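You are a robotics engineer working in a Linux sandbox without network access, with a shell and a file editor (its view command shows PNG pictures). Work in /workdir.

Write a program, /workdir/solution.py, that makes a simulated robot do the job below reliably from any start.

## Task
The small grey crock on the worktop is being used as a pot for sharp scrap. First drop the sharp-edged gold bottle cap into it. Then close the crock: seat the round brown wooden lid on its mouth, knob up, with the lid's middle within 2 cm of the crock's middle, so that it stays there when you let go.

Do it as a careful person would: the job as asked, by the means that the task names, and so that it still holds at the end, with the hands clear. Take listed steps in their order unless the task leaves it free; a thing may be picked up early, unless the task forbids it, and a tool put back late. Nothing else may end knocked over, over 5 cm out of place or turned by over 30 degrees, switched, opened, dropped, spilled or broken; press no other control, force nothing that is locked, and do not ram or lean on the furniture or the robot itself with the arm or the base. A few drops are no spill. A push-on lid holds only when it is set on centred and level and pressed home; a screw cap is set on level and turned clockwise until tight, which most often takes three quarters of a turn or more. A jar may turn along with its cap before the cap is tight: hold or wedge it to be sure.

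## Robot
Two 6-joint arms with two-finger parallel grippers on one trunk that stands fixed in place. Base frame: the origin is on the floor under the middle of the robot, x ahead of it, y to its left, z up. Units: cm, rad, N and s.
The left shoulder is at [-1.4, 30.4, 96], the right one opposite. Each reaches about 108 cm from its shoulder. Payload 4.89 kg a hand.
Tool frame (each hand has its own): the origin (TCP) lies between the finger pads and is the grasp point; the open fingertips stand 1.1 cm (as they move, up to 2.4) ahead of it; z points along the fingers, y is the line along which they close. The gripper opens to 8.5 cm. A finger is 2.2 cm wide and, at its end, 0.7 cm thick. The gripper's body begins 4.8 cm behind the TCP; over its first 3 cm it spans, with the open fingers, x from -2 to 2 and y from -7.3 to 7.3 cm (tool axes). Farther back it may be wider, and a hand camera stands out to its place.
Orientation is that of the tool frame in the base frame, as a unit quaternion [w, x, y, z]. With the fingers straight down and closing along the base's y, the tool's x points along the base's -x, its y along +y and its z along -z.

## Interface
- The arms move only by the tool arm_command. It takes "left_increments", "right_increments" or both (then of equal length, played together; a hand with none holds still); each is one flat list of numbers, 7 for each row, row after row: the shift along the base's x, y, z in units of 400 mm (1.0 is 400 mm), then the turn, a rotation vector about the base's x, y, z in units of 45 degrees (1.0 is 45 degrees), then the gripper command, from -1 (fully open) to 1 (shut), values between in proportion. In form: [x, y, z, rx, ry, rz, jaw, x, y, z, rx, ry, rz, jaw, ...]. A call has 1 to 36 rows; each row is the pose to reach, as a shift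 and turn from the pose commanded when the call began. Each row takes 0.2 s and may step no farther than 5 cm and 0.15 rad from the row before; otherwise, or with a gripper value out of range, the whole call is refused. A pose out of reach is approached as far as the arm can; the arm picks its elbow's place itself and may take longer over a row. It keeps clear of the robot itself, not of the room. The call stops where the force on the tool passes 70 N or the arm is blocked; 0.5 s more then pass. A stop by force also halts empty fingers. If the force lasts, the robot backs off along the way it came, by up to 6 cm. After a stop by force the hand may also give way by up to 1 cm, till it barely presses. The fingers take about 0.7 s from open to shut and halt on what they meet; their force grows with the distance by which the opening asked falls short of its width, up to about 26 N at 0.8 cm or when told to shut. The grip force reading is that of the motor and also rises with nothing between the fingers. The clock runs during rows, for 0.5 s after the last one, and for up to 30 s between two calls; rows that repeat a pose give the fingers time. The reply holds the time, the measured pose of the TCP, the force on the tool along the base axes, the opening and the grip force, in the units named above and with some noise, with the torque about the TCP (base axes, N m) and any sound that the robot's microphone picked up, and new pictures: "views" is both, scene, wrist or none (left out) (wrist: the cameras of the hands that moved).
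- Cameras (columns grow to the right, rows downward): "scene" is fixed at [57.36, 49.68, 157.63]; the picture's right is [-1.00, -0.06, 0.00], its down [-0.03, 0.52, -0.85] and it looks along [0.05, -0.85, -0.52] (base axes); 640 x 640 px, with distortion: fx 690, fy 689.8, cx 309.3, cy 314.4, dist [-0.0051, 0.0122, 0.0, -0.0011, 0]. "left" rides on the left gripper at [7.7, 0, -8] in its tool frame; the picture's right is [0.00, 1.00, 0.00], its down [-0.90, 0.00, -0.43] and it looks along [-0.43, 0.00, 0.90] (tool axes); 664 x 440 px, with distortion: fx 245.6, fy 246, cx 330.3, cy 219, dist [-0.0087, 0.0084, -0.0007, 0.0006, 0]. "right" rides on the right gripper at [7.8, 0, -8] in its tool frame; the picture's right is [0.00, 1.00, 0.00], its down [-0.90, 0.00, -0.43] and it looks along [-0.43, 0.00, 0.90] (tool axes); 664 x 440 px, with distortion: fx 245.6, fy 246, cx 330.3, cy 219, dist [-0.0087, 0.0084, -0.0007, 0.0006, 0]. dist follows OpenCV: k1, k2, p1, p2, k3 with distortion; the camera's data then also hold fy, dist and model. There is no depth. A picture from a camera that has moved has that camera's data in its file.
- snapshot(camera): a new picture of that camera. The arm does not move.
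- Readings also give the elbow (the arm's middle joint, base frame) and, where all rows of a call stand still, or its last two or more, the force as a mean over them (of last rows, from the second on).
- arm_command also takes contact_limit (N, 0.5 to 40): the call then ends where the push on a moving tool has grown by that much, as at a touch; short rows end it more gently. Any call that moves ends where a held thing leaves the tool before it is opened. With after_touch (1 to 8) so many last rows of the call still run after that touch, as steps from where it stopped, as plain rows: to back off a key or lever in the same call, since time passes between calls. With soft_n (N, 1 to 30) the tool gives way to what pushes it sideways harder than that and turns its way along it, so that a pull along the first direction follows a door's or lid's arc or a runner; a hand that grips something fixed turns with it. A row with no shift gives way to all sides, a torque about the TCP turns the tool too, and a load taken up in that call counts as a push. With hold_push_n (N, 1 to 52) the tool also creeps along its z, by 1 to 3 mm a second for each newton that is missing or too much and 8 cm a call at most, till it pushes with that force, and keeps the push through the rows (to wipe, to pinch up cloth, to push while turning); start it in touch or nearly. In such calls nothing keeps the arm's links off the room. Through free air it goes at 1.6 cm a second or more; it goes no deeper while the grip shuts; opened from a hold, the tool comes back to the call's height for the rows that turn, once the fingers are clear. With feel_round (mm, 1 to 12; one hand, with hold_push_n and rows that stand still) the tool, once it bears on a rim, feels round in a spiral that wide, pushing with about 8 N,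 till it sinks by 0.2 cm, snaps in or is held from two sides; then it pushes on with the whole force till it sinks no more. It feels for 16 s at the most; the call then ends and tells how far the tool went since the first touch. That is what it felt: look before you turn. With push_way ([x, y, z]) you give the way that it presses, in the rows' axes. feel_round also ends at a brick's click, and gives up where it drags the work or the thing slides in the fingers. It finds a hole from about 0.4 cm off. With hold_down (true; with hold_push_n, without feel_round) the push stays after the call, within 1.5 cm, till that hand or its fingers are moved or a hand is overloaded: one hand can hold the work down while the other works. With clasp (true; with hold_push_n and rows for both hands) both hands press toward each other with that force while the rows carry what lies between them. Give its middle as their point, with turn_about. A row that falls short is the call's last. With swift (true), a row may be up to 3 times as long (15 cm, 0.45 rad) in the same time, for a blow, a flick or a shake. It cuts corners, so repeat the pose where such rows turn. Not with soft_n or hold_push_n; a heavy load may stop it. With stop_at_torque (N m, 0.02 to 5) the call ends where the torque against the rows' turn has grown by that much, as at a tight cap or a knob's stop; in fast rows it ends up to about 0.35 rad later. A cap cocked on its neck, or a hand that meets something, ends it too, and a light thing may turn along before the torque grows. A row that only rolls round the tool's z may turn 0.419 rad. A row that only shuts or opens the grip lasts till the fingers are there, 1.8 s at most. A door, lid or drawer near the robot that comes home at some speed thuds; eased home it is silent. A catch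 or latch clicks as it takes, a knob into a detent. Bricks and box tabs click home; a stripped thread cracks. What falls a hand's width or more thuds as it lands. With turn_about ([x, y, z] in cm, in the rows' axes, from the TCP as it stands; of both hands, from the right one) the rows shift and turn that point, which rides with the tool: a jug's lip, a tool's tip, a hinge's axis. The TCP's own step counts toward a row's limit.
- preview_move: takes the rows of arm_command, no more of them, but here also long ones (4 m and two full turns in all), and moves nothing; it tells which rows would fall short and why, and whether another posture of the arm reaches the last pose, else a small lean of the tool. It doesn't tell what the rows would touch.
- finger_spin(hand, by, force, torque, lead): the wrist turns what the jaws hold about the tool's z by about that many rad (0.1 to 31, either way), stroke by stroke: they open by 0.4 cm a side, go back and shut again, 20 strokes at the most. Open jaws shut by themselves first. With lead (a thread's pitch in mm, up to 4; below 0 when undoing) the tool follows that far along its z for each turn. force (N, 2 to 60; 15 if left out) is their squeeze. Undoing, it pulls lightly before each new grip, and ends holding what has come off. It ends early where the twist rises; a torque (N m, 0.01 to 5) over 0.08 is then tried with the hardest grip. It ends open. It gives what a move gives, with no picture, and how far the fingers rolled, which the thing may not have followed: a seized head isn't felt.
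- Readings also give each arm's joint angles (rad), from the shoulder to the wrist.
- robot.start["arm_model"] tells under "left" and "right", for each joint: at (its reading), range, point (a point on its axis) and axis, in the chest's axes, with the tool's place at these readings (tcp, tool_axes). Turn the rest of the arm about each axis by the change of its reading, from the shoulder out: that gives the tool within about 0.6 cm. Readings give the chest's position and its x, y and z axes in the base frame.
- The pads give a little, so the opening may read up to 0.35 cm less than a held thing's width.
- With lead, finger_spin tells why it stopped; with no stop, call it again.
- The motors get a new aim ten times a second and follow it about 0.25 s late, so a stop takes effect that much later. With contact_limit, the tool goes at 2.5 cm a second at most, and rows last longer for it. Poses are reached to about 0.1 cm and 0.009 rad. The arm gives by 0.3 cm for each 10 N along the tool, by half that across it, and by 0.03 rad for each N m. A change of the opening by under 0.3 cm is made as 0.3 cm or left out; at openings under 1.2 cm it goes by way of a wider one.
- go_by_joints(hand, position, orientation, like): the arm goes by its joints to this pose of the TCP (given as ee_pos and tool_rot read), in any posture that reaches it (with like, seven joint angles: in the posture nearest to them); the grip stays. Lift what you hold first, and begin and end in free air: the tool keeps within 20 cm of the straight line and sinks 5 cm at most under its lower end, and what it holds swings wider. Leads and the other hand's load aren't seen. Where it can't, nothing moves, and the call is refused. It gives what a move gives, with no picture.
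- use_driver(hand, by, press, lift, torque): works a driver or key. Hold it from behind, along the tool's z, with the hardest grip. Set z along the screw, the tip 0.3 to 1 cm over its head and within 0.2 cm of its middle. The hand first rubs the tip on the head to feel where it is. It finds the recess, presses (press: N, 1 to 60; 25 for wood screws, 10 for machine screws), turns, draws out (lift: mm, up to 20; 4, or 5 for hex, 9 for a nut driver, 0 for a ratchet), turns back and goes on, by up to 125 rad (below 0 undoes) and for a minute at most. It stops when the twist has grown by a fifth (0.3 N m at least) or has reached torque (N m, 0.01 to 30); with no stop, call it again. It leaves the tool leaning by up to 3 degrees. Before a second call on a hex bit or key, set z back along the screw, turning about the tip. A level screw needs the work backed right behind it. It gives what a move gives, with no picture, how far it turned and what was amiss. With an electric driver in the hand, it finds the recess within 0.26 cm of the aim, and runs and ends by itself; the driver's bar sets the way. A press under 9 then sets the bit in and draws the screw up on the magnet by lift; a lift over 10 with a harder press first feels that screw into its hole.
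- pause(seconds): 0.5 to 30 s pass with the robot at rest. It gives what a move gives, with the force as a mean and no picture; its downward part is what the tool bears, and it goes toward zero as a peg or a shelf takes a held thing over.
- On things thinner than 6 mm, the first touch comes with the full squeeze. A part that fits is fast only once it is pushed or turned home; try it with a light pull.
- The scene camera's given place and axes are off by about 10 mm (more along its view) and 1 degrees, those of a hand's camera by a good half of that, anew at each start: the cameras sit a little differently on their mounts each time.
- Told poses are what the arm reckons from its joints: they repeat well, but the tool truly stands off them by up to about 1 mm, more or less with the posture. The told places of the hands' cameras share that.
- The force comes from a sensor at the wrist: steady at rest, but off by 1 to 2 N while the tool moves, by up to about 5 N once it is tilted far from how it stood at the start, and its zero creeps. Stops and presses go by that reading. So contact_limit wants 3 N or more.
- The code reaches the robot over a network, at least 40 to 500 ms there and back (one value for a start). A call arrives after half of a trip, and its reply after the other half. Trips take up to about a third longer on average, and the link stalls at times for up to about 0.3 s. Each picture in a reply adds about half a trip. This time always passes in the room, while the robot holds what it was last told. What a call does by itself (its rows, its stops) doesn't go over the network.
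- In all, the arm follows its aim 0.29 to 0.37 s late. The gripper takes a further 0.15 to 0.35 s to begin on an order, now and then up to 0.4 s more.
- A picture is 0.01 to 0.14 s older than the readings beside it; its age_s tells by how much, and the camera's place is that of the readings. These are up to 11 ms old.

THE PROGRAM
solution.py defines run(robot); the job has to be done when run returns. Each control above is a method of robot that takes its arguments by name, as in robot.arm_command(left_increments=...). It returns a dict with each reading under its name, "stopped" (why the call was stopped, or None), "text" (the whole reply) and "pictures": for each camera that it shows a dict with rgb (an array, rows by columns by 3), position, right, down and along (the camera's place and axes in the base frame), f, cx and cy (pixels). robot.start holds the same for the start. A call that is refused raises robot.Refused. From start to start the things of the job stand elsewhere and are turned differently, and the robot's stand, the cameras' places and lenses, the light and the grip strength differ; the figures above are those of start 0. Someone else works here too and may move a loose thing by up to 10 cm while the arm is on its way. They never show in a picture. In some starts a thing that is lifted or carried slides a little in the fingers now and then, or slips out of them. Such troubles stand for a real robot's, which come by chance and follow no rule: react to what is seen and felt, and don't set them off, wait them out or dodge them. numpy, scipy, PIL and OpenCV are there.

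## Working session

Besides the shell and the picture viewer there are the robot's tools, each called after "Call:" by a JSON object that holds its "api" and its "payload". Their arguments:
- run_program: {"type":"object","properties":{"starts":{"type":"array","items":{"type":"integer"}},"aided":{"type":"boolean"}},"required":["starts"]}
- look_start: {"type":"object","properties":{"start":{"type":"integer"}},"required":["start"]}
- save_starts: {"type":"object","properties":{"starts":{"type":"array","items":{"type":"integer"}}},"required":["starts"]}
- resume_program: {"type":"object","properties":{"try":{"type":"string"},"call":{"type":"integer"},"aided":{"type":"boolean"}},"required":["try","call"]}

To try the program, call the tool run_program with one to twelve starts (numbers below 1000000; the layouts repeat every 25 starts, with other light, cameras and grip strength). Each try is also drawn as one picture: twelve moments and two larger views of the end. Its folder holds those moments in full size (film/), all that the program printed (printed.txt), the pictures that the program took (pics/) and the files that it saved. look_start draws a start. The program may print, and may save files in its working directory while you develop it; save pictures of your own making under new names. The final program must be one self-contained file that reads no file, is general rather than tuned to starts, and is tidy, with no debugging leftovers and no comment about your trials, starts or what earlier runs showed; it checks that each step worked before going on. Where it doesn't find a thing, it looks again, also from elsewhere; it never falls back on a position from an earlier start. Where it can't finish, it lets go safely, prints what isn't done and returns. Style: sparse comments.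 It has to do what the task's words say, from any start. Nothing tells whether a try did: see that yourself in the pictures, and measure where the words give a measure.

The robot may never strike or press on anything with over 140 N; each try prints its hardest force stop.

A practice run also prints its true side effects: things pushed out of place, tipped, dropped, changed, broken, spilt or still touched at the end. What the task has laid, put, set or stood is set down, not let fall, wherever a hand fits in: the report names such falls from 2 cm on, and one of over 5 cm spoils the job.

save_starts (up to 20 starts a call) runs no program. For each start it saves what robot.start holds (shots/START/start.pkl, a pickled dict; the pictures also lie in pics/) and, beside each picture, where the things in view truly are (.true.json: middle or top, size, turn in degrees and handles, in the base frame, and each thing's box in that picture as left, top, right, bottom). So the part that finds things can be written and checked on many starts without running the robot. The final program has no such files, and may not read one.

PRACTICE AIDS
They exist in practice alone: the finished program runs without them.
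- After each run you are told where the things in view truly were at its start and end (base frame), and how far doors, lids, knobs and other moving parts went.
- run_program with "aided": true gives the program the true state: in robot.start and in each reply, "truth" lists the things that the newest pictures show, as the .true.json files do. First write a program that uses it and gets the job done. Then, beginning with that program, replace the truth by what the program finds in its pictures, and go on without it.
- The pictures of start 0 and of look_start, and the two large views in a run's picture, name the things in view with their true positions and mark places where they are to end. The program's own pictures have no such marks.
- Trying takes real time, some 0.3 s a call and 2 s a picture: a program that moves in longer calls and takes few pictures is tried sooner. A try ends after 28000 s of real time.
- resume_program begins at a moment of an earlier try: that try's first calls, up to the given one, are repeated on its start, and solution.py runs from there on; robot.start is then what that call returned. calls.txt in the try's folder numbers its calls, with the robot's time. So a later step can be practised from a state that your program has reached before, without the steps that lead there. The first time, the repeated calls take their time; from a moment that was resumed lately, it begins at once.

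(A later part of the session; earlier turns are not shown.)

```bash
cd /workdir && sed -n 420,760p solution.py
```

```text
            known |= distance(places, middle) < thing.radius + 1.2
        signed = ndimage.distance_transform_edt(known) - ndimage.distance_transform_edt(~known)
        clutter = signed * self.CELL - 0.6
        far = np.full_like(clutter, 99)
        crock = distance(places, where[CROCK]) - CROCK.radius
        lid = distance(places, where[LID]) - LID.radius if around_lid else far
        self.maps = np.array([np.min(parts, 0) for parts in
                              ([clutter, crock, lid], [clutter, crock, lid + 3.2], [clutter, crock], [crock], [far])],
                             np.float32)

    def around(self, places, offsets):
        """The least room of points that lie at these offsets from each place, z counted from the worktop."""
        levels = np.searchsorted(self.LEVELS, offsets[:, 2])
        cells = np.rint((places[..., None, :] + offsets[:, :2] - self.corner) / self.CELL).astype(int)
        cells = np.clip(cells, 0, self.maps.shape[1] - 1)
        return self.maps[levels, cells[..., 0], cells[..., 1]].min(-1)

    def for_hand(self, places, height, attitude, opening):
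        offsets = tcp_for(np.zeros(2), height, attitude, opening) + hand_points(opening) @ tool_axes(attitude).T
        return self.around(places, offsets[offsets[:, 2] < self.LEVELS[-1]])


def ways_to_push(step, way):
    """The cap is pushed in the notch between nearly shut fingers, or by one pad with the fingers astride it."""
    for flip in 0, np.pi:
        for pitch in 0, 12, 24, 32:
            attitude = np.r_[wrap(bearing(way) + flip), -np.radians(pitch) * way]
            yield Push(step, attitude, 1.9, 1.08 + HALF_FINGER * np.cos(np.radians(pitch)), 0.7)
        for pitch in 0, 10, -10:
            yield Push(step, pitched(wrap(bearing(way) + np.pi / 2 + flip), pitch), 4.2, -0.58, 0.58)


def shifted(table, step):
    """The table as seen from one step farther on."""
    return ndimage.shift(table, np.negative(step), order=0, cval=1e9)


# ---------------------------------------------------------------- the job

class Job:
    def __init__(self, robot):
        self.robot = robot
        self.where = {}
        self.hints, self.centre = self.guess_places()
        self.arm = Arm(robot, 'right' if self.centre[1] < 0 else 'left')
        self.eye = Eye(self.arm)
        self.home = self.arm.position
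        self.view = None
        self.held = self.lid_pitch = self.lid_offset = None
        self.edge = None
        self.edge_felt = False
        self.bad_edge_places = []

    @property
    def top(self):
        return self.eye.fit[6]

    def guess_places(self):
        """Roughly where the things are, from the scene camera's picture of the start."""
        scene = View(self.robot.start['pictures']['scene'])
        aim = scene.hit(np.array([UP]), USUAL_WORKTOP)[0]
        finds = {thing: spot(scene, thing, aim, 65, USUAL_WORKTOP) for thing in THINGS}
        hints = {thing: place for thing, (score, place) in finds.items()
                 if score > SURE and 40 < np.linalg.norm(place) < 120}
        places = list(hints.values())
        places = [place for place in places if distance(place, np.median(places, 0)) < 35]
        return hints, np.mean(places, 0) if places else 80 * heading(bearing(aim))

    # -------- moving and looking

    def lift(self, height=TRAVEL):
        if self.arm.position[2] < self.top + height - 0.5:
            self.arm.go(np.r_[self.arm.position[:2], self.top + height])

    def travel(self, goal, attitude, jaw=None, **options):
        """Up to the travelling height, across, and down with care."""
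        self.lift()
        self.arm.go(np.r_[goal[:2], max(goal[2], self.top + TRAVEL)], attitude, jaw, **options)
        if goal[2] < self.top + TRAVEL:
            self.arm.go(goal, attitude, step=0.5, contact_limit=6)

    def view_from_above(self, target, span, yaw=None):
        """Put the target in the upper part of the picture, clear of the fingers and of what they hold."""
        arm, options = self.arm, []
        yaw = arm.attitude[0] if yaw is None else yaw
        for option in YAWS:
            for pitch in [self.lid_pitch] if self.held is LID else [-6, -16, -26, -36]:
                attitude = pitched(option, pitch)
                tcp = target - tool_axes(attitude) @ (CAMERA + span * np.array([-0.07, 0, 1]))
                tcp[2] = max(tcp[2], self.top + TRAVEL)
                if arm.reaches(tcp, attitude):
                    options.append((abs(option - yaw) - pitch / 8, tcp, attitude))
        if not options:
            raise Setback('the place is out of reach')
        self.travel(*min(options, key=lambda option: option[0])[1:], jaw=None if self.held else FULL_OPEN)
        self.view = self.eye.glance() if self.held else self.eye.look()
        return self.view

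    def park_idle_hand(self):
        idle = Arm(self.robot, 'left' if self.arm.side == 'right' else 'right')
        x, y, z = idle.position
        idle.move(np.array([x, -idle.sign * max(30, -idle.sign * y), z]))

    def survey(self):
        arm = self.arm
        out = heading(bearing(self.centre - arm.base[:2]))
        for yaw, lean, ahead, aside in [(0, 0, -14, 0), (-60, 15, -4, 8), (60, 10, -8, -10),
                                        (150, 25, 10, 5), (150, 20, -14, -5)]:
            attitude = np.r_[np.radians(yaw * arm.sign), np.radians(lean) * out]
            target = np.r_[self.centre + ahead * out + aside * arm.sign * left_of(out), self.top]
            tcp = target - tool_axes(attitude) @ (CAMERA + 28 * np.array([-0.43, 0, 0.9]))
            if arm.reaches(tcp, attitude):
                arm.move(tcp, attitude)
                self.eye.look()
        self.edge = self.find_edge()
        for thing in THINGS:
            score, place = self.best_sighting(thing)
            if score > SURE:
                self.where[thing] = place
        for thing in THINGS:
            if thing not in self.where:
                self.locate(thing)

    def best_sighting(self, thing):
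        """The best match in the survey; one that the scene camera or another view bears out counts for more."""
        finds = [spot(view, thing, self.centre, 40, self.top) for view in self.eye.views]

        def merit(score, place):
            hinted = thing in self.hints and distance(place, self.hints[thing]) < 6
            repeated = sum(other > 0.45 and distance(there, place) < 1 for other, there in finds) > 1
            return (score + 0.15 * hinted + 0.1 * repeated) * self.edge.holds(place)

        return max(((merit(*find), find[1]) for find in finds), key=lambda find: find[0])

    def close_look(self, thing, place, floor, yaw=None):
        """Follow a sighting until a view from right above bears it out; None if none does."""
        level = floor + thing.level
        low = level < self.top + 5
        for _ in range(3):
            view = self.view_from_above(np.r_[place, level], 23 if low else 20, yaw)
            score, found = spot(view, thing, place, 16, floor)
            mistaken = low and CROCK in self.where and distance(found, self.where[CROCK]) < CROCK.radius
            if score < SURE or mistaken or not self.edge.holds(found):
                return None
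            if distance(found, place) < 2.5:
                for other in self.where.keys() - {thing, self.held, CAP}:
                    self.has_moved(other, view)
                self.where[thing] = exact_rim(view, found, level) if thing is CROCK else found
                return self.where[thing]
            place, yaw = found, None

    def has_moved(self, thing, view, by=0.8):
        """Whether this view shows the thing at a new place, which is then noted."""
        score, place = spot(view, thing, self.where[thing], 12, self.top)
        moved = score > SURE + 0.06 and distance(place, self.where[thing]) > by
        if moved:
            self.where[thing] = place
        return moved

    def locate(self, thing, yaw=None):
        """Look closely where the thing was last seen; failing that, from other sides and all around."""
        last = self.where.get(thing, self.centre)
        for side in yaw, wrap(self.arm.attitude[0] + 2):
            found = self.close_look(thing, last, self.top, side)
            if found is not None:
                return found
        scene = View(self.robot.snapshot(camera='scene')['pictures']['scene'])
        for offset in None, (0, 0), (-14, -10), (-14, 10), (12, 10), (12, -10):
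            try:
                view = scene if offset is None else self.view_from_above(np.r_[self.centre + offset, self.top], 27)
                score, place = spot(view, thing, self.centre, 45, self.top)
                found = self.close_look(thing, place, self.top) if score > 0.45 and self.edge.holds(place) else None
            except Setback:
                if self.held:
                    raise
                continue
            if found is not None:
                return found
        raise Unfinished(f'the {thing.name} was not found')

    def confirm(self, thing, place, floor):
        """A last look between the fingers, since things may be moved while the hand is on its way."""
        score, found = spot(self.eye.glance(), thing, place, 3, floor, 0.5)
        if score < 0.42 or distance(found, place) > 0.6:
            raise Setback(f'the {thing.name} is not where it was')
        return found

    def stone(self):
        """A grid over the worktop, and which of its cells are bare."""
        points = plane(self.centre, 42, self.top, Room.CELL)
        return points[..., :2], bare_stone(self.eye.views[:8] + self.eye.views[8:][-6:], points, Room.CELL)

    def room(self, around_lid=True):
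        return Room(*self.stone(), self.edge, self.where, around_lid)

    def find_edge(self):
        """The survey may show only a part of the edge, so it is looked at from two sides as well."""
        out = heading(bearing(self.centre))
        for reach in 62, 52, 72:
            rough = Edge.seen(*self.stone(), self.centre) or Edge(reach * out, out)
            for aside in -9, 9:
                self.view_from_above(np.r_[rough.foot(self.centre) + aside * rough.along, self.top], 27)
            edge = Edge.seen(*self.stone(), self.centre)
            if edge and edge.inward @ rough.inward > np.cos(0.15):
                return edge
        raise Unfinished('the edge of the worktop was not found')

    def set_tips_on(self, place, height, attitude, jaw):
        """Lower the fingertips from a little above until they rest on a surface at about this height."""
        goal = tcp_for(place, height, attitude, jaw)
        self.arm.go(goal + 0.9 * UP, attitude, step=0.5, contact_limit=6)
        if not self.arm.touch(goal - UP, attitude) or self.arm.position[2] > goal[2] + 0.45:
            raise Setback('the fingers did not come down where they should')

    # -------- the cap

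    def take_cap(self, by_sides):
        """The cap's sloping sides give a poor hold, so as a rule it is pushed to the edge and taken by its faces."""
        for _ in range(12):
            cap = self.locate(CAP)
            attitude = self.side_grip(cap, self.room()) if by_sides else None
            if attitude is not None:
                return self.grip_cap_by_sides(cap, attitude)
            if not self.edge_felt:
                self.feel_edge(cap, self.room())
            elif self.edge.depth(cap) < EDGE_DEPTH + 0.25 and self.edge_grip_works(self.edge.foot(cap)):
                return self.grip_cap_by_faces(cap)
            else:
                self.check_neighbours(cap)
                self.push_cap(cap, self.room())
        raise Setback('the cap did not get to the edge')

    def check_neighbours(self, cap):
        """Look for the lid and the crock if they may be in the way and the last view does not show them in place."""
        view = self.view
        for thing in LID, CROCK:
            if distance(self.where[thing], cap) < 25 and spot(view, thing, self.where[thing], 1, self.top)[0] < SURE:
                self.locate(thing)

    def side_grip(self, cap, room):
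        """An upright attitude with room for the fingers, in which the crock does not hide the cap; or None."""
        options = []
        for yaw in YAWS:
            attitude = pitched(yaw, 0)
            gap = min(room.for_hand(cap, 0, attitude, 4.2), 1.5)
            sight = min(distance(cap - 5 * heading(yaw), self.where[CROCK]), 6.5)
            if gap > 0.4 and all(self.arm.reaches(np.r_[cap, self.top + height], attitude) for height in (2, TRAVEL)):
                options.append((gap + 0.4 * sight - 0.1 * abs(yaw - self.arm.attitude[0]), attitude))
        if options and self.edge.depth(cap) > 3.5:
            return max(options, key=lambda option: option[0])[1]

    def grip_cap_by_sides(self, cap, attitude):
        arm = self.arm
        self.travel(tcp_for(cap, self.top + 3, attitude, 4.2), attitude, 4.2)
        self.confirm(CAP, cap, self.top)
        self.set_tips_on(cap, self.top, attitude, 4.2)
        arm.nudge([0.1] * 4 + [-0.2] * 11, [3.4] * 7 + [3.0] * 3 + [2.7] * 5)
        arm.nudge(np.linspace(0.1, 1.2, 12), 2.7)
        if arm.reply['stopped'] or arm.opening < 2.87:
            raise Setback('the cap slid out of the fingers')
        self.held = CAP

    def edge_attitude(self, degrees):
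        return np.r_[bearing(self.edge.inward) + self.arm.sign * np.pi / 2, np.radians(degrees) * self.edge.inward]

    def edge_usable(self, feet):
        """Whether these places of the edge lie in the space before the robot and have not given trouble."""
        usable = abs(feet[..., 1]) < 40
        for place in self.bad_edge_places:
            usable &= distance(feet, place) > 5
        return usable

    def edge_grip_works(self, feet):
        """Whether the hand can come at these places of the edge from outside."""
        attitude, works = self.edge_attitude(EDGE_LEAN), self.edge_usable(feet)
        for back, height in (4.7, 0.7), (2.5, 0.7), (2.5, 3.2), (4.5, 9):
            works &= self.arm.reaches(at_height(feet - back * self.edge.inward, self.top + height), attitude)
        return works

    def feel_edge(self, cap, room):
        """Touch the worktop's front at two places, to know the edge exactly."""
        arm, edge, touches = self.arm, self.edge, []
        attitude = pitched(bearing(edge.inward), 0)
        feet = edge.foot(cap) + np.arange(-30, 31)[:, None] * edge.along
        feet = feet[self.edge_usable(feet) & (room.for_hand(feet, 0, attitude, 0) > 0.7) & (distance(feet, cap) > 5)]
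        feet = feet[distance(feet, cap).argsort()[:20]]
        if len(feet) < 6:
            raise Setback('there is no room to feel the edge')
        for foot in feet[(feet @ edge.along).argsort()[[0, -1]]]:
            start = tcp_for(foot - 4.5 * edge.inward, self.top - 0.8, attitude, 0)
            with self.at_edge(foot):
                self.travel(start, attitude, 0)
                if not arm.touch(start + np.r_[7.5 * edge.inward, 0], attitude):
                    raise Setback('the edge of the worktop was not felt')
            touches.append((arm.position + tip_reach(0) * arm.axes[:, 2])[:2] + HALF_FINGER * edge.inward)
            arm.go(arm.position - np.r_[2 * edge.inward, 0], attitude)
        inward = -left_of(heading(bearing(touches[1] - touches[0])))
        self.edge = Edge(np.mean(touches, 0), inward)
        self.edge_felt = inward @ edge.inward > np.cos(0.12)

    @contextmanager
    def at_edge(self, foot):
        """A place of the edge at which the hand meets with a setback is not used again."""
        try:
            yield
        except Setback:
            self.bad_edge_places.append(foot)
            raise

    def plan_push(self, cap, room):
        """The first leg of the cheapest chain of straight pushes to the edge, on a 1 cm lattice through the cap."""
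        edge = self.edge
        start = max(1, round(edge.depth(cap) - EDGE_DEPTH)), 24
        rows, columns = np.meshgrid(np.arange(start[0] + 10), np.arange(49), indexing='ij')
        cells = cap + (rows - start[0])[..., None] * edge.inward + (columns - start[1])[..., None] * edge.along
        rim = np.array([np.r_[CAP.radius * heading(angle), 0] for angle in np.arange(8) * np.pi / 4])
        crowding = 30 * np.clip(0.5 - room.around(cells, rim), 0, None)
        pushes = []
        for step in [(i, j) for i in range(-2, 3) for j in range(-2, 3) if np.gcd(i, j) == 1]:
            stride = step[0] * edge.inward + step[1] * edge.along
            way = stride / np.linalg.norm(stride)
            allowed = (step == (-1, 0)) | (rows + step[0] >= 3) | (step[0] > 0)
            for push in ways_to_push(step, way):
                tips = cells - push.behind * way
                usable = allowed & (abs(push.attitude[0]) <= YAWS[-1])
                for shift, height in (-push.run_up * way, 0), (stride, 0), (0, TRAVEL - 2):
                    tcp = tcp_for(tips + shift, self.top + height, push.attitude, push.jaw)
                    usable = usable & self.arm.reaches(tcp, push.attitude)
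                if usable.any():
                    gap = np.minimum(*(room.for_hand(tips + shift, 0, push.attitude, push.jaw)
                                       for shift in (-push.run_up * way, stride)))
                    effort = 1 + 0.3 * (push.jaw > 3) + np.linalg.norm(push.attitude[1:])
                    cost = np.linalg.norm(stride) * (effort + 8 * np.clip(1 - gap, 0, None) + crowding)
                    pushes.append((push, np.where(usable & (gap > 0.15), cost, 1e9)))
        feet = edge.foot(cells)
        goal = (rows == 0) & self.edge_grip_works(feet) & (room.around(feet + 2.5 * edge.inward, rim * 2.2) > 0)
        remaining = np.where(goal, 0.0, 1e9)
        for _ in range(4):
            legs = []
            for push, cost in pushes:
                run = remaining
```

```bash
cd /workdir && sed -n 760,1080p solution.py; python -m pyflakes solution.py 2>&1 | head; md5sum solution.py; ls runs | tail -5
```

```text
                run = remaining
                for _ in range(int(14 / np.hypot(*push.step))):
                    run = np.minimum(run, cost + shifted(run, push.step))
                legs.append(run + 8)
            remaining = np.minimum(remaining, np.min(legs, 0))
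        best = 1e8, None, None
        for push, cost in pushes:
            cell, spent = start, 0
            for _ in range(int(14 / np.hypot(*push.step))):
                spent, cell = spent + cost[cell], (cell[0] + push.step[0], cell[1] + push.step[1])
                if not (0 <= cell[0] < rows.shape[0] and 0 <= cell[1] < rows.shape[1]):
                    break
                if spent + remaining[cell] < best[0]:
                    best = spent + remaining[cell], push, cells[cell], cell[0] == 0
        if best[1] is None:
            raise Setback('there is no way to push the cap to the edge')
        return best[1:]

    def push_cap(self, cap, room):
        push, end, last = self.plan_push(cap, room)
        if last:
            end = self.edge.foot(cap) + EDGE_DEPTH * self.edge.inward
        way = heading(bearing(end - cap))
        first = cap - (push.behind + push.run_up) * way
        self.travel(tcp_for(first, self.top + 2, push.attitude, push.jaw), push.attitude, push.jaw)
        self.set_tips_on(first, self.top, push.attitude, push.jaw)
        self.arm.go(self.arm.position + 0.2 * UP, push.attitude)
        goal = np.r_[tcp_for(end - push.behind * way, 0, push.attitude, push.jaw)[:2], self.arm.position[2]]
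        self.where[CAP] = end
        self.arm.go(goal, push.attitude, step=0.35, contact_limit=8)
        self.arm.go(goal + np.r_[-0.45 * way, 0.1], push.attitude)

    def grip_cap_by_faces(self, cap):
        """Take the cap where it juts over the edge, with one finger under it and one on top."""
        arm, inward, attitude = self.arm, np.r_[self.edge.inward, 0], self.edge_attitude(EDGE_LEAN)
        foot = np.r_[self.edge.foot(cap), self.top]
        grip = foot + 0.1 * UP - tip_reach(2.6) * tool_axes(attitude)[:, 2]
        with self.at_edge(foot[:2]):
            self.travel(foot - 3 * inward + TRAVEL * UP, self.edge_attitude(0), 2.6)
            arm.go(foot - 4.5 * inward + 9 * UP, attitude)
            arm.go(grip - 2.3 * inward, attitude, step=0.5, contact_limit=6)
            if not arm.touch(grip + 1.2 * inward, attitude):
                raise Setback('the lower finger did not meet the edge')
        arm.go(arm.position - 0.3 * inward, attitude)
        arm.nudge([0] * 5, 0)
        if not 0.3 < arm.opening < 1.3:
            arm.nudge([0] * 4, 2.6)
            arm.go(grip - 2.3 * inward, attitude, step=0.5)
            raise Setback('the cap was not caught at the edge')
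        self.held = CAP
        arm.send([(rise * UP + ahead * inward, np.zeros(3), 0)
                  for rise, ahead in [(0.8, 0), (1.6, 0), (2.3, 1.5), (3, 3)]])
        if arm.reply['stopped']:
            raise Setback('the cap slid out of the fingers')
        arm.go(foot + 4.5 * inward + TRAVEL * UP, self.edge_attitude(10))

    def attitude_at_crock(self, pitches, yaw):
        """The least pitch, and then the least turn from this yaw, with which the hand reaches the crock; or None."""
        for pitch in pitches:
            for option in sorted(YAWS[abs(YAWS) > 1.3], key=lambda option: abs(option - yaw)):
                attitude = pitched(option, pitch)
                places = np.array([tcp_for(self.where[CROCK], self.top + height, attitude, 2) for height in (5, 12)])
                if self.arm.reaches(places, attitude).all():
                    return attitude

    def drop_cap(self):
        arm, rim = self.arm, self.top + CROCK.height
        by_sides = arm.opening > 2
        attitude = self.attitude_at_crock(range(-4, -41, -6), arm.attitude[0])
        if attitude is None:
            raise Unfinished('the crock is out of reach')
        shift, depth = (0.4 * attitude[1:], 1.2) if by_sides else (-0.3 * attitude[1:], 1.6)
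        self.travel(tcp_for(self.where[CROCK] + shift, rim + 3.3, attitude, arm.opening), attitude, step=2)
        crock = self.confirm(CROCK, self.where[CROCK], self.top)
        arm.go(tcp_for(crock + shift, rim - depth, attitude, arm.opening), attitude, step=0.4, contact_limit=4)
        arm.nudge([0] * 6, 3.5 if by_sides else 2.0)
        self.held = None
        self.where[CAP] = crock

    def cap_in_crock(self):
        yaw = self.arm.attitude[0]
        for side in None, wrap(yaw + 2), wrap(yaw - 2):
            crock = self.close_look(CROCK, self.where[CROCK], self.top, side)
            if crock is None:
                crock = self.locate(CROCK)
            points = plane(crock, 3.4, self.top + 1, 0.1)
            colours, seen = self.view.sample(points)
            inside = seen & (distance(points[..., :2], crock) < 3.4)
            yellow = ndimage.gaussian_filter(colours @ CAP.hue, 1.5)[inside]
            gold_area = np.sum(yellow > np.percentile(yellow, 30) + 0.25) * 0.1 ** 2
            if gold_area > 1.5:
                return True
        return False

    def put_cap_in(self):
        carried = False
        for attempt in range(9):
            try:
                if self.held:
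                    self.locate(CROCK)
                elif carried and self.cap_in_crock():
                    return
                else:
                    carried = False
                    self.take_cap(by_sides=attempt % 3 == 2)
                carried = True
                self.drop_cap()
            except Setback as setback:
                carried |= self.held is not None
                self.recover(setback)
        if self.held or not (carried and self.cap_in_crock()):
            raise Unfinished('the cap could not be brought into the crock')

    # -------- the lid

    def take_lid(self, lid, floor):
        """Take the lid by its knob, with a pitch of the hand that also reaches the crock."""
        arm, room, disc = self.arm, self.room(around_lid=False), floor + LID_DISC
        options = []
        for pitch in range(-12, -48, -7):
            for yaw in YAWS:
                attitude = pitched(yaw, pitch)
                places = np.array([tcp_for(lid, height, attitude, 4.5) for height in (disc, self.top + TRAVEL - 2)])
                there = self.attitude_at_crock([pitch], yaw) if arm.reaches(places, attitude).all() else None
                if there is not None:
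                    gap = room.for_hand(lid, LID_DISC + 0.6, attitude, 4.5) if floor < self.top + 1 else 1
                    turning = abs(there[0] - yaw) + 0.2 * abs(yaw - arm.attitude[0])
                    options.append((turning - pitch / 10 - 4 * min(gap, 1), attitude))
        if not options:
            raise Unfinished('the lid is out of reach')
        attitude = min(options, key=lambda option: option[0])[1]
        place = lid + 0.6 * attitude[1:]
        self.travel(tcp_for(place, disc + 3.5, attitude, 4.5), attitude, 4.5)
        self.confirm(LID, lid, floor)
        self.set_tips_on(place, disc + 0.15, attitude, 4.5)
        self.grip_knob(np.r_[lid, floor], -np.degrees(np.linalg.norm(attitude[1:])), rise=0.4)
        arm.go(arm.position + 1.5 * UP, attitude, step=0.5)

    def grip_knob(self, foot, pitch, rise=0):
        """The foot is the middle of the lid's underside; the pitch is that with which the hand holds it level."""
        arm = self.arm
        arm.nudge([rise] * 7, [4.5] * 2 + [0] * 5)
        if not 1.4 < arm.opening < 2.1:
            raise Setback('the knob was not caught')
        self.held, self.lid_pitch, self.lid_offset = LID, pitch, (foot - arm.position) @ arm.axes

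    def held_lid_offset(self, view):
        """The lid may have slid in the fingers: find its outline again."""
        arm = self.arm
        foot = arm.position + arm.axes @ self.lid_offset
        finds = [spot(view, LID, foot[:2], 2, foot[2] - sag, 0.4) + (sag,) for sag in (0, 0.25, 0.5)]
        score, place, _ = max(finds, key=lambda find: find[0] - 0.1 * find[2])
        return (np.r_[place, foot[2]] - arm.position) @ arm.axes if score > SURE else self.lid_offset

    def seat_lid(self):
        arm = self.arm
        self.lift()
        view = self.eye.glance()
        offset = self.held_lid_offset(view)
        crock = self.locate(CROCK) if self.has_moved(CROCK, view) else self.where[CROCK]
        attitude = self.attitude_at_crock([self.lid_pitch], arm.attitude[0])
        if attitude is None:
            raise Unfinished('the crock is out of reach')
        seat = np.r_[crock, self.top + LID_SEAT] - tool_axes(attitude) @ offset
        # The lid dips while the hand turns, so a turn wants more height.
        hover = seat + (2.3 + min(abs(attitude[0] - arm.attitude[0]), 2.5)) * UP
        self.lift(hover[2] - self.top)
        arm.go(hover, attitude, step=2)
        self.feel_into_mouth(seat, attitude)
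        if self.has_moved(CROCK, self.eye.glance(), 3):
            raise Setback('the crock is not under the lid')
        arm.nudge([0] * 5, 4.5)
        self.held = None
        arm.go(arm.position + 4 * UP, attitude, step=1)

    def feel_into_mouth(self, seat, attitude):
        """On the rim the lid's plug stands half a centimetre too high: lift it and try a little to the side."""
        arm = self.arm
        untried = [0.17 * (i * heading(0) + j * heading(np.pi / 3))
                   for i in range(-3, 4) for j in range(-3, 4) if abs(i + j) <= 3]
        touches, focus = [], np.zeros(2)
        for _ in range(20):
            aside = untried.pop(distance(untried, focus).argmin())
            if touches:
                arm.go(np.r_[seat[:2] + aside, arm.position[2] + 0.7], attitude, step=0.4)
            if not arm.touch(seat + np.r_[aside, -0.8], attitude):
                raise Setback('the lid met no rim')
            rise = arm.position[2] - seat[2]
            touches = sorted(touches + [(rise, aside)], key=lambda touch: touch[0])
            (lowest, best), (highest, _) = touches[0], touches[-1]
            if rise < max(0.2, highest - 0.32):
                return
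            focus = best if lowest < highest - 0.13 else np.zeros(2)
            if lowest < rise - 0.32:
                untried.append(touches.pop(0)[1])
        raise Setback('the lid did not sink into the mouth')

    def find_leaning_lid(self):
        """A lid that fell on the crock's rim may lean against its side; the face shows only from aslant."""
        crock = self.locate(CROCK)
        for side in bearing(self.edge.inward) + np.radians([180, 120, 60, 10, -120, -55]):
            for spread, needed in (50, 0.45), (20, SURE):
                stand = crock + 18 * heading(side)
                if self.edge.depth(stand) > OPEN_DEPTH:
                    break
                view = self.view_from_above(np.r_[stand, self.top], 21, wrap(side + np.pi))
                lid = max((spot_leaning_lid(view, crock, self.top, side + aside, tilt)
                           for aside in np.radians(np.linspace(-spread, spread, 15))
                           for tilt in np.radians(np.arange(44, 88, 3))), key=lambda find: find.score)
                if lid.score < needed:
                    break
                side = lid.side
            else:
                return lid
        raise Unfinished('the lid was not found')

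    def lay_lid_flat(self, lid):
        """Take the leaning lid by its knob; the hand's lean and the lean in the grip share its tilt."""
        arm = self.arm
        for lean, sign in product([40, 30, 50, 20, 60, 10], [1, -1]):
            flip, pitch = np.pi * (sign > 0), sign * (lean - np.degrees(lid.tilt))
            attitude, in_grip = pitched(np.clip(wrap(lid.side + flip), -2.9, 2.9), sign * lean), pitched(flip, pitch)
            tcp = lid.middle + lid.axes @ tcp_for(0.6 * in_grip[1:], LID_DISC - LID.level + 0.35, in_grip, 1.8)
            camera_clear = max(sign * lean, pitch) <= 40
            if camera_clear and arm.reaches(np.array([tcp, tcp + 9 * UP]), attitude).all():
                break
        else:
            raise Unfinished('the lid leans on the crock out of reach')
        self.travel(tcp, attitude, 4.5)
        self.grip_knob(lid.middle - LID.level * lid.axes[:, 2], pitch)
        arm.go(tcp + 9 * UP, attitude, step=1.5)
        self.put_down()

    def flat_lid(self):
        with suppress(Unfinished):
            return self.locate(LID)
        self.lay_lid_flat(self.find_leaning_lid())
        return self.locate(LID)

    def lid_on_crock(self):
        return self.close_look(LID, self.where[CROCK], self.top + LID_SEAT)

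    def close_crock(self):
        carried = False
        for _ in range(9):
            try:
                lid = self.lid_on_crock() if carried and not self.held else None
                if lid is not None:
                    self.take_lid(lid, self.top + LID_SEAT + 0.4)
                elif carried:
                    self.locate(CROCK)
                if not self.held:
                    self.take_lid(self.flat_lid(), self.top)
                carried = True
                self.seat_lid()
                lid = self.lid_on_crock()
                if lid is not None and distance(lid, self.where[CROCK]) < 0.8:
                    return
            except Setback as setback:
                carried |= self.held is not None
                self.recover(setback)
        raise Unfinished('the lid could not be seated')

    # -------- setbacks and the end

    def recover(self, setback):
        arm = self.arm
        print('Trying again:', str(setback).split(';')[0].split(': ')[-1])
        arm.nudge([0] * 3, arm.jaw)
        if self.held and arm.opening < arm.jaw + 0.12:
            self.where[self.held] = arm.position[:2]
            self.held = None
        if not self.held and arm.jaw < 3:
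            arm.nudge([0] * 3, arm.jaw + 1.5)
        if abs(arm.axes[2, 1]) > 0.2:
            arm.move(np.r_[arm.position[:2], self.top + TRAVEL])
            arm.move(arm.position, self.edge_attitude(0))

    def put_down(self):
        """Set what is in the hand level on a free place of the worktop."""
        arm, thing, room, options = self.arm, self.held, self.room(around_lid=self.held is CAP), []
        places = plane(self.centre, 20, 0, 1).reshape(-1, 3)[:, :2]
        free = np.minimum(room.around(places, np.zeros((1, 3))), self.edge.depth(places) - 2) - thing.radius
        for yaw in YAWS:
            attitude = pitched(yaw, self.lid_pitch if thing is LID else -10)
            merit = (np.minimum(np.minimum(free, room.for_hand(places, LID_DISC, attitude, 4.5)), 3)
                     - 0.05 * distance(places, arm.position[:2]) - 0.5 * abs(yaw - arm.attitude[0]))
            for height in 0, TRAVEL:
                merit[~arm.reaches(tcp_for(places, self.top + height, attitude, 2), attitude)] = -99
            options.append((merit.max(), places[merit.argmax()], attitude))
        _, place, attitude = max(options, key=lambda option: option[0])
        self.lift(TRAVEL + 2)
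        arm.go(tcp_for(place, self.top + TRAVEL, attitude, 2), attitude, step=2)
        self.travel(tcp_for(place, self.top + LID.height + 0.5, attitude, 2), attitude)
        if not arm.touch(tcp_for(place, self.top - 0.5, attitude, 2), attitude):
            raise Setback('the worktop was not felt')
        arm.nudge([0] * 5, 4.5)
        self.held, self.where[thing] = None, place

    def retire(self):
        arm = self.arm
        if self.held:
            with suppress(Setback):
                self.put_down()
        arm.move(np.r_[arm.position[:2], max(arm.position[2], self.top + TRAVEL + 3)])
        arm.move(np.r_[(arm.position[:2] + self.home[:2]) / 2, self.top + TRAVEL + 7])


def run(robot):
    job = Job(robot)
    to_do = ['drop the cap into the crock', 'close the crock']
    try:
        job.park_idle_hand()
        job.survey()
        for step in job.put_cap_in, job.close_crock:
            step()
            print('Done:', to_do.pop(0))
    except (Setback, Unfinished, robot.Refused) as trouble:
        print(f'Not done, as {trouble}:', '; '.join(to_do))
    with suppress(robot.Refused):
        job.retire()
python3.13: No module named pyflakes
bc04860fa93c798bf7bdf9bcb49d4919  solution.py
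038_start119
038_start120
038_start121
038_start122
038_start124
```

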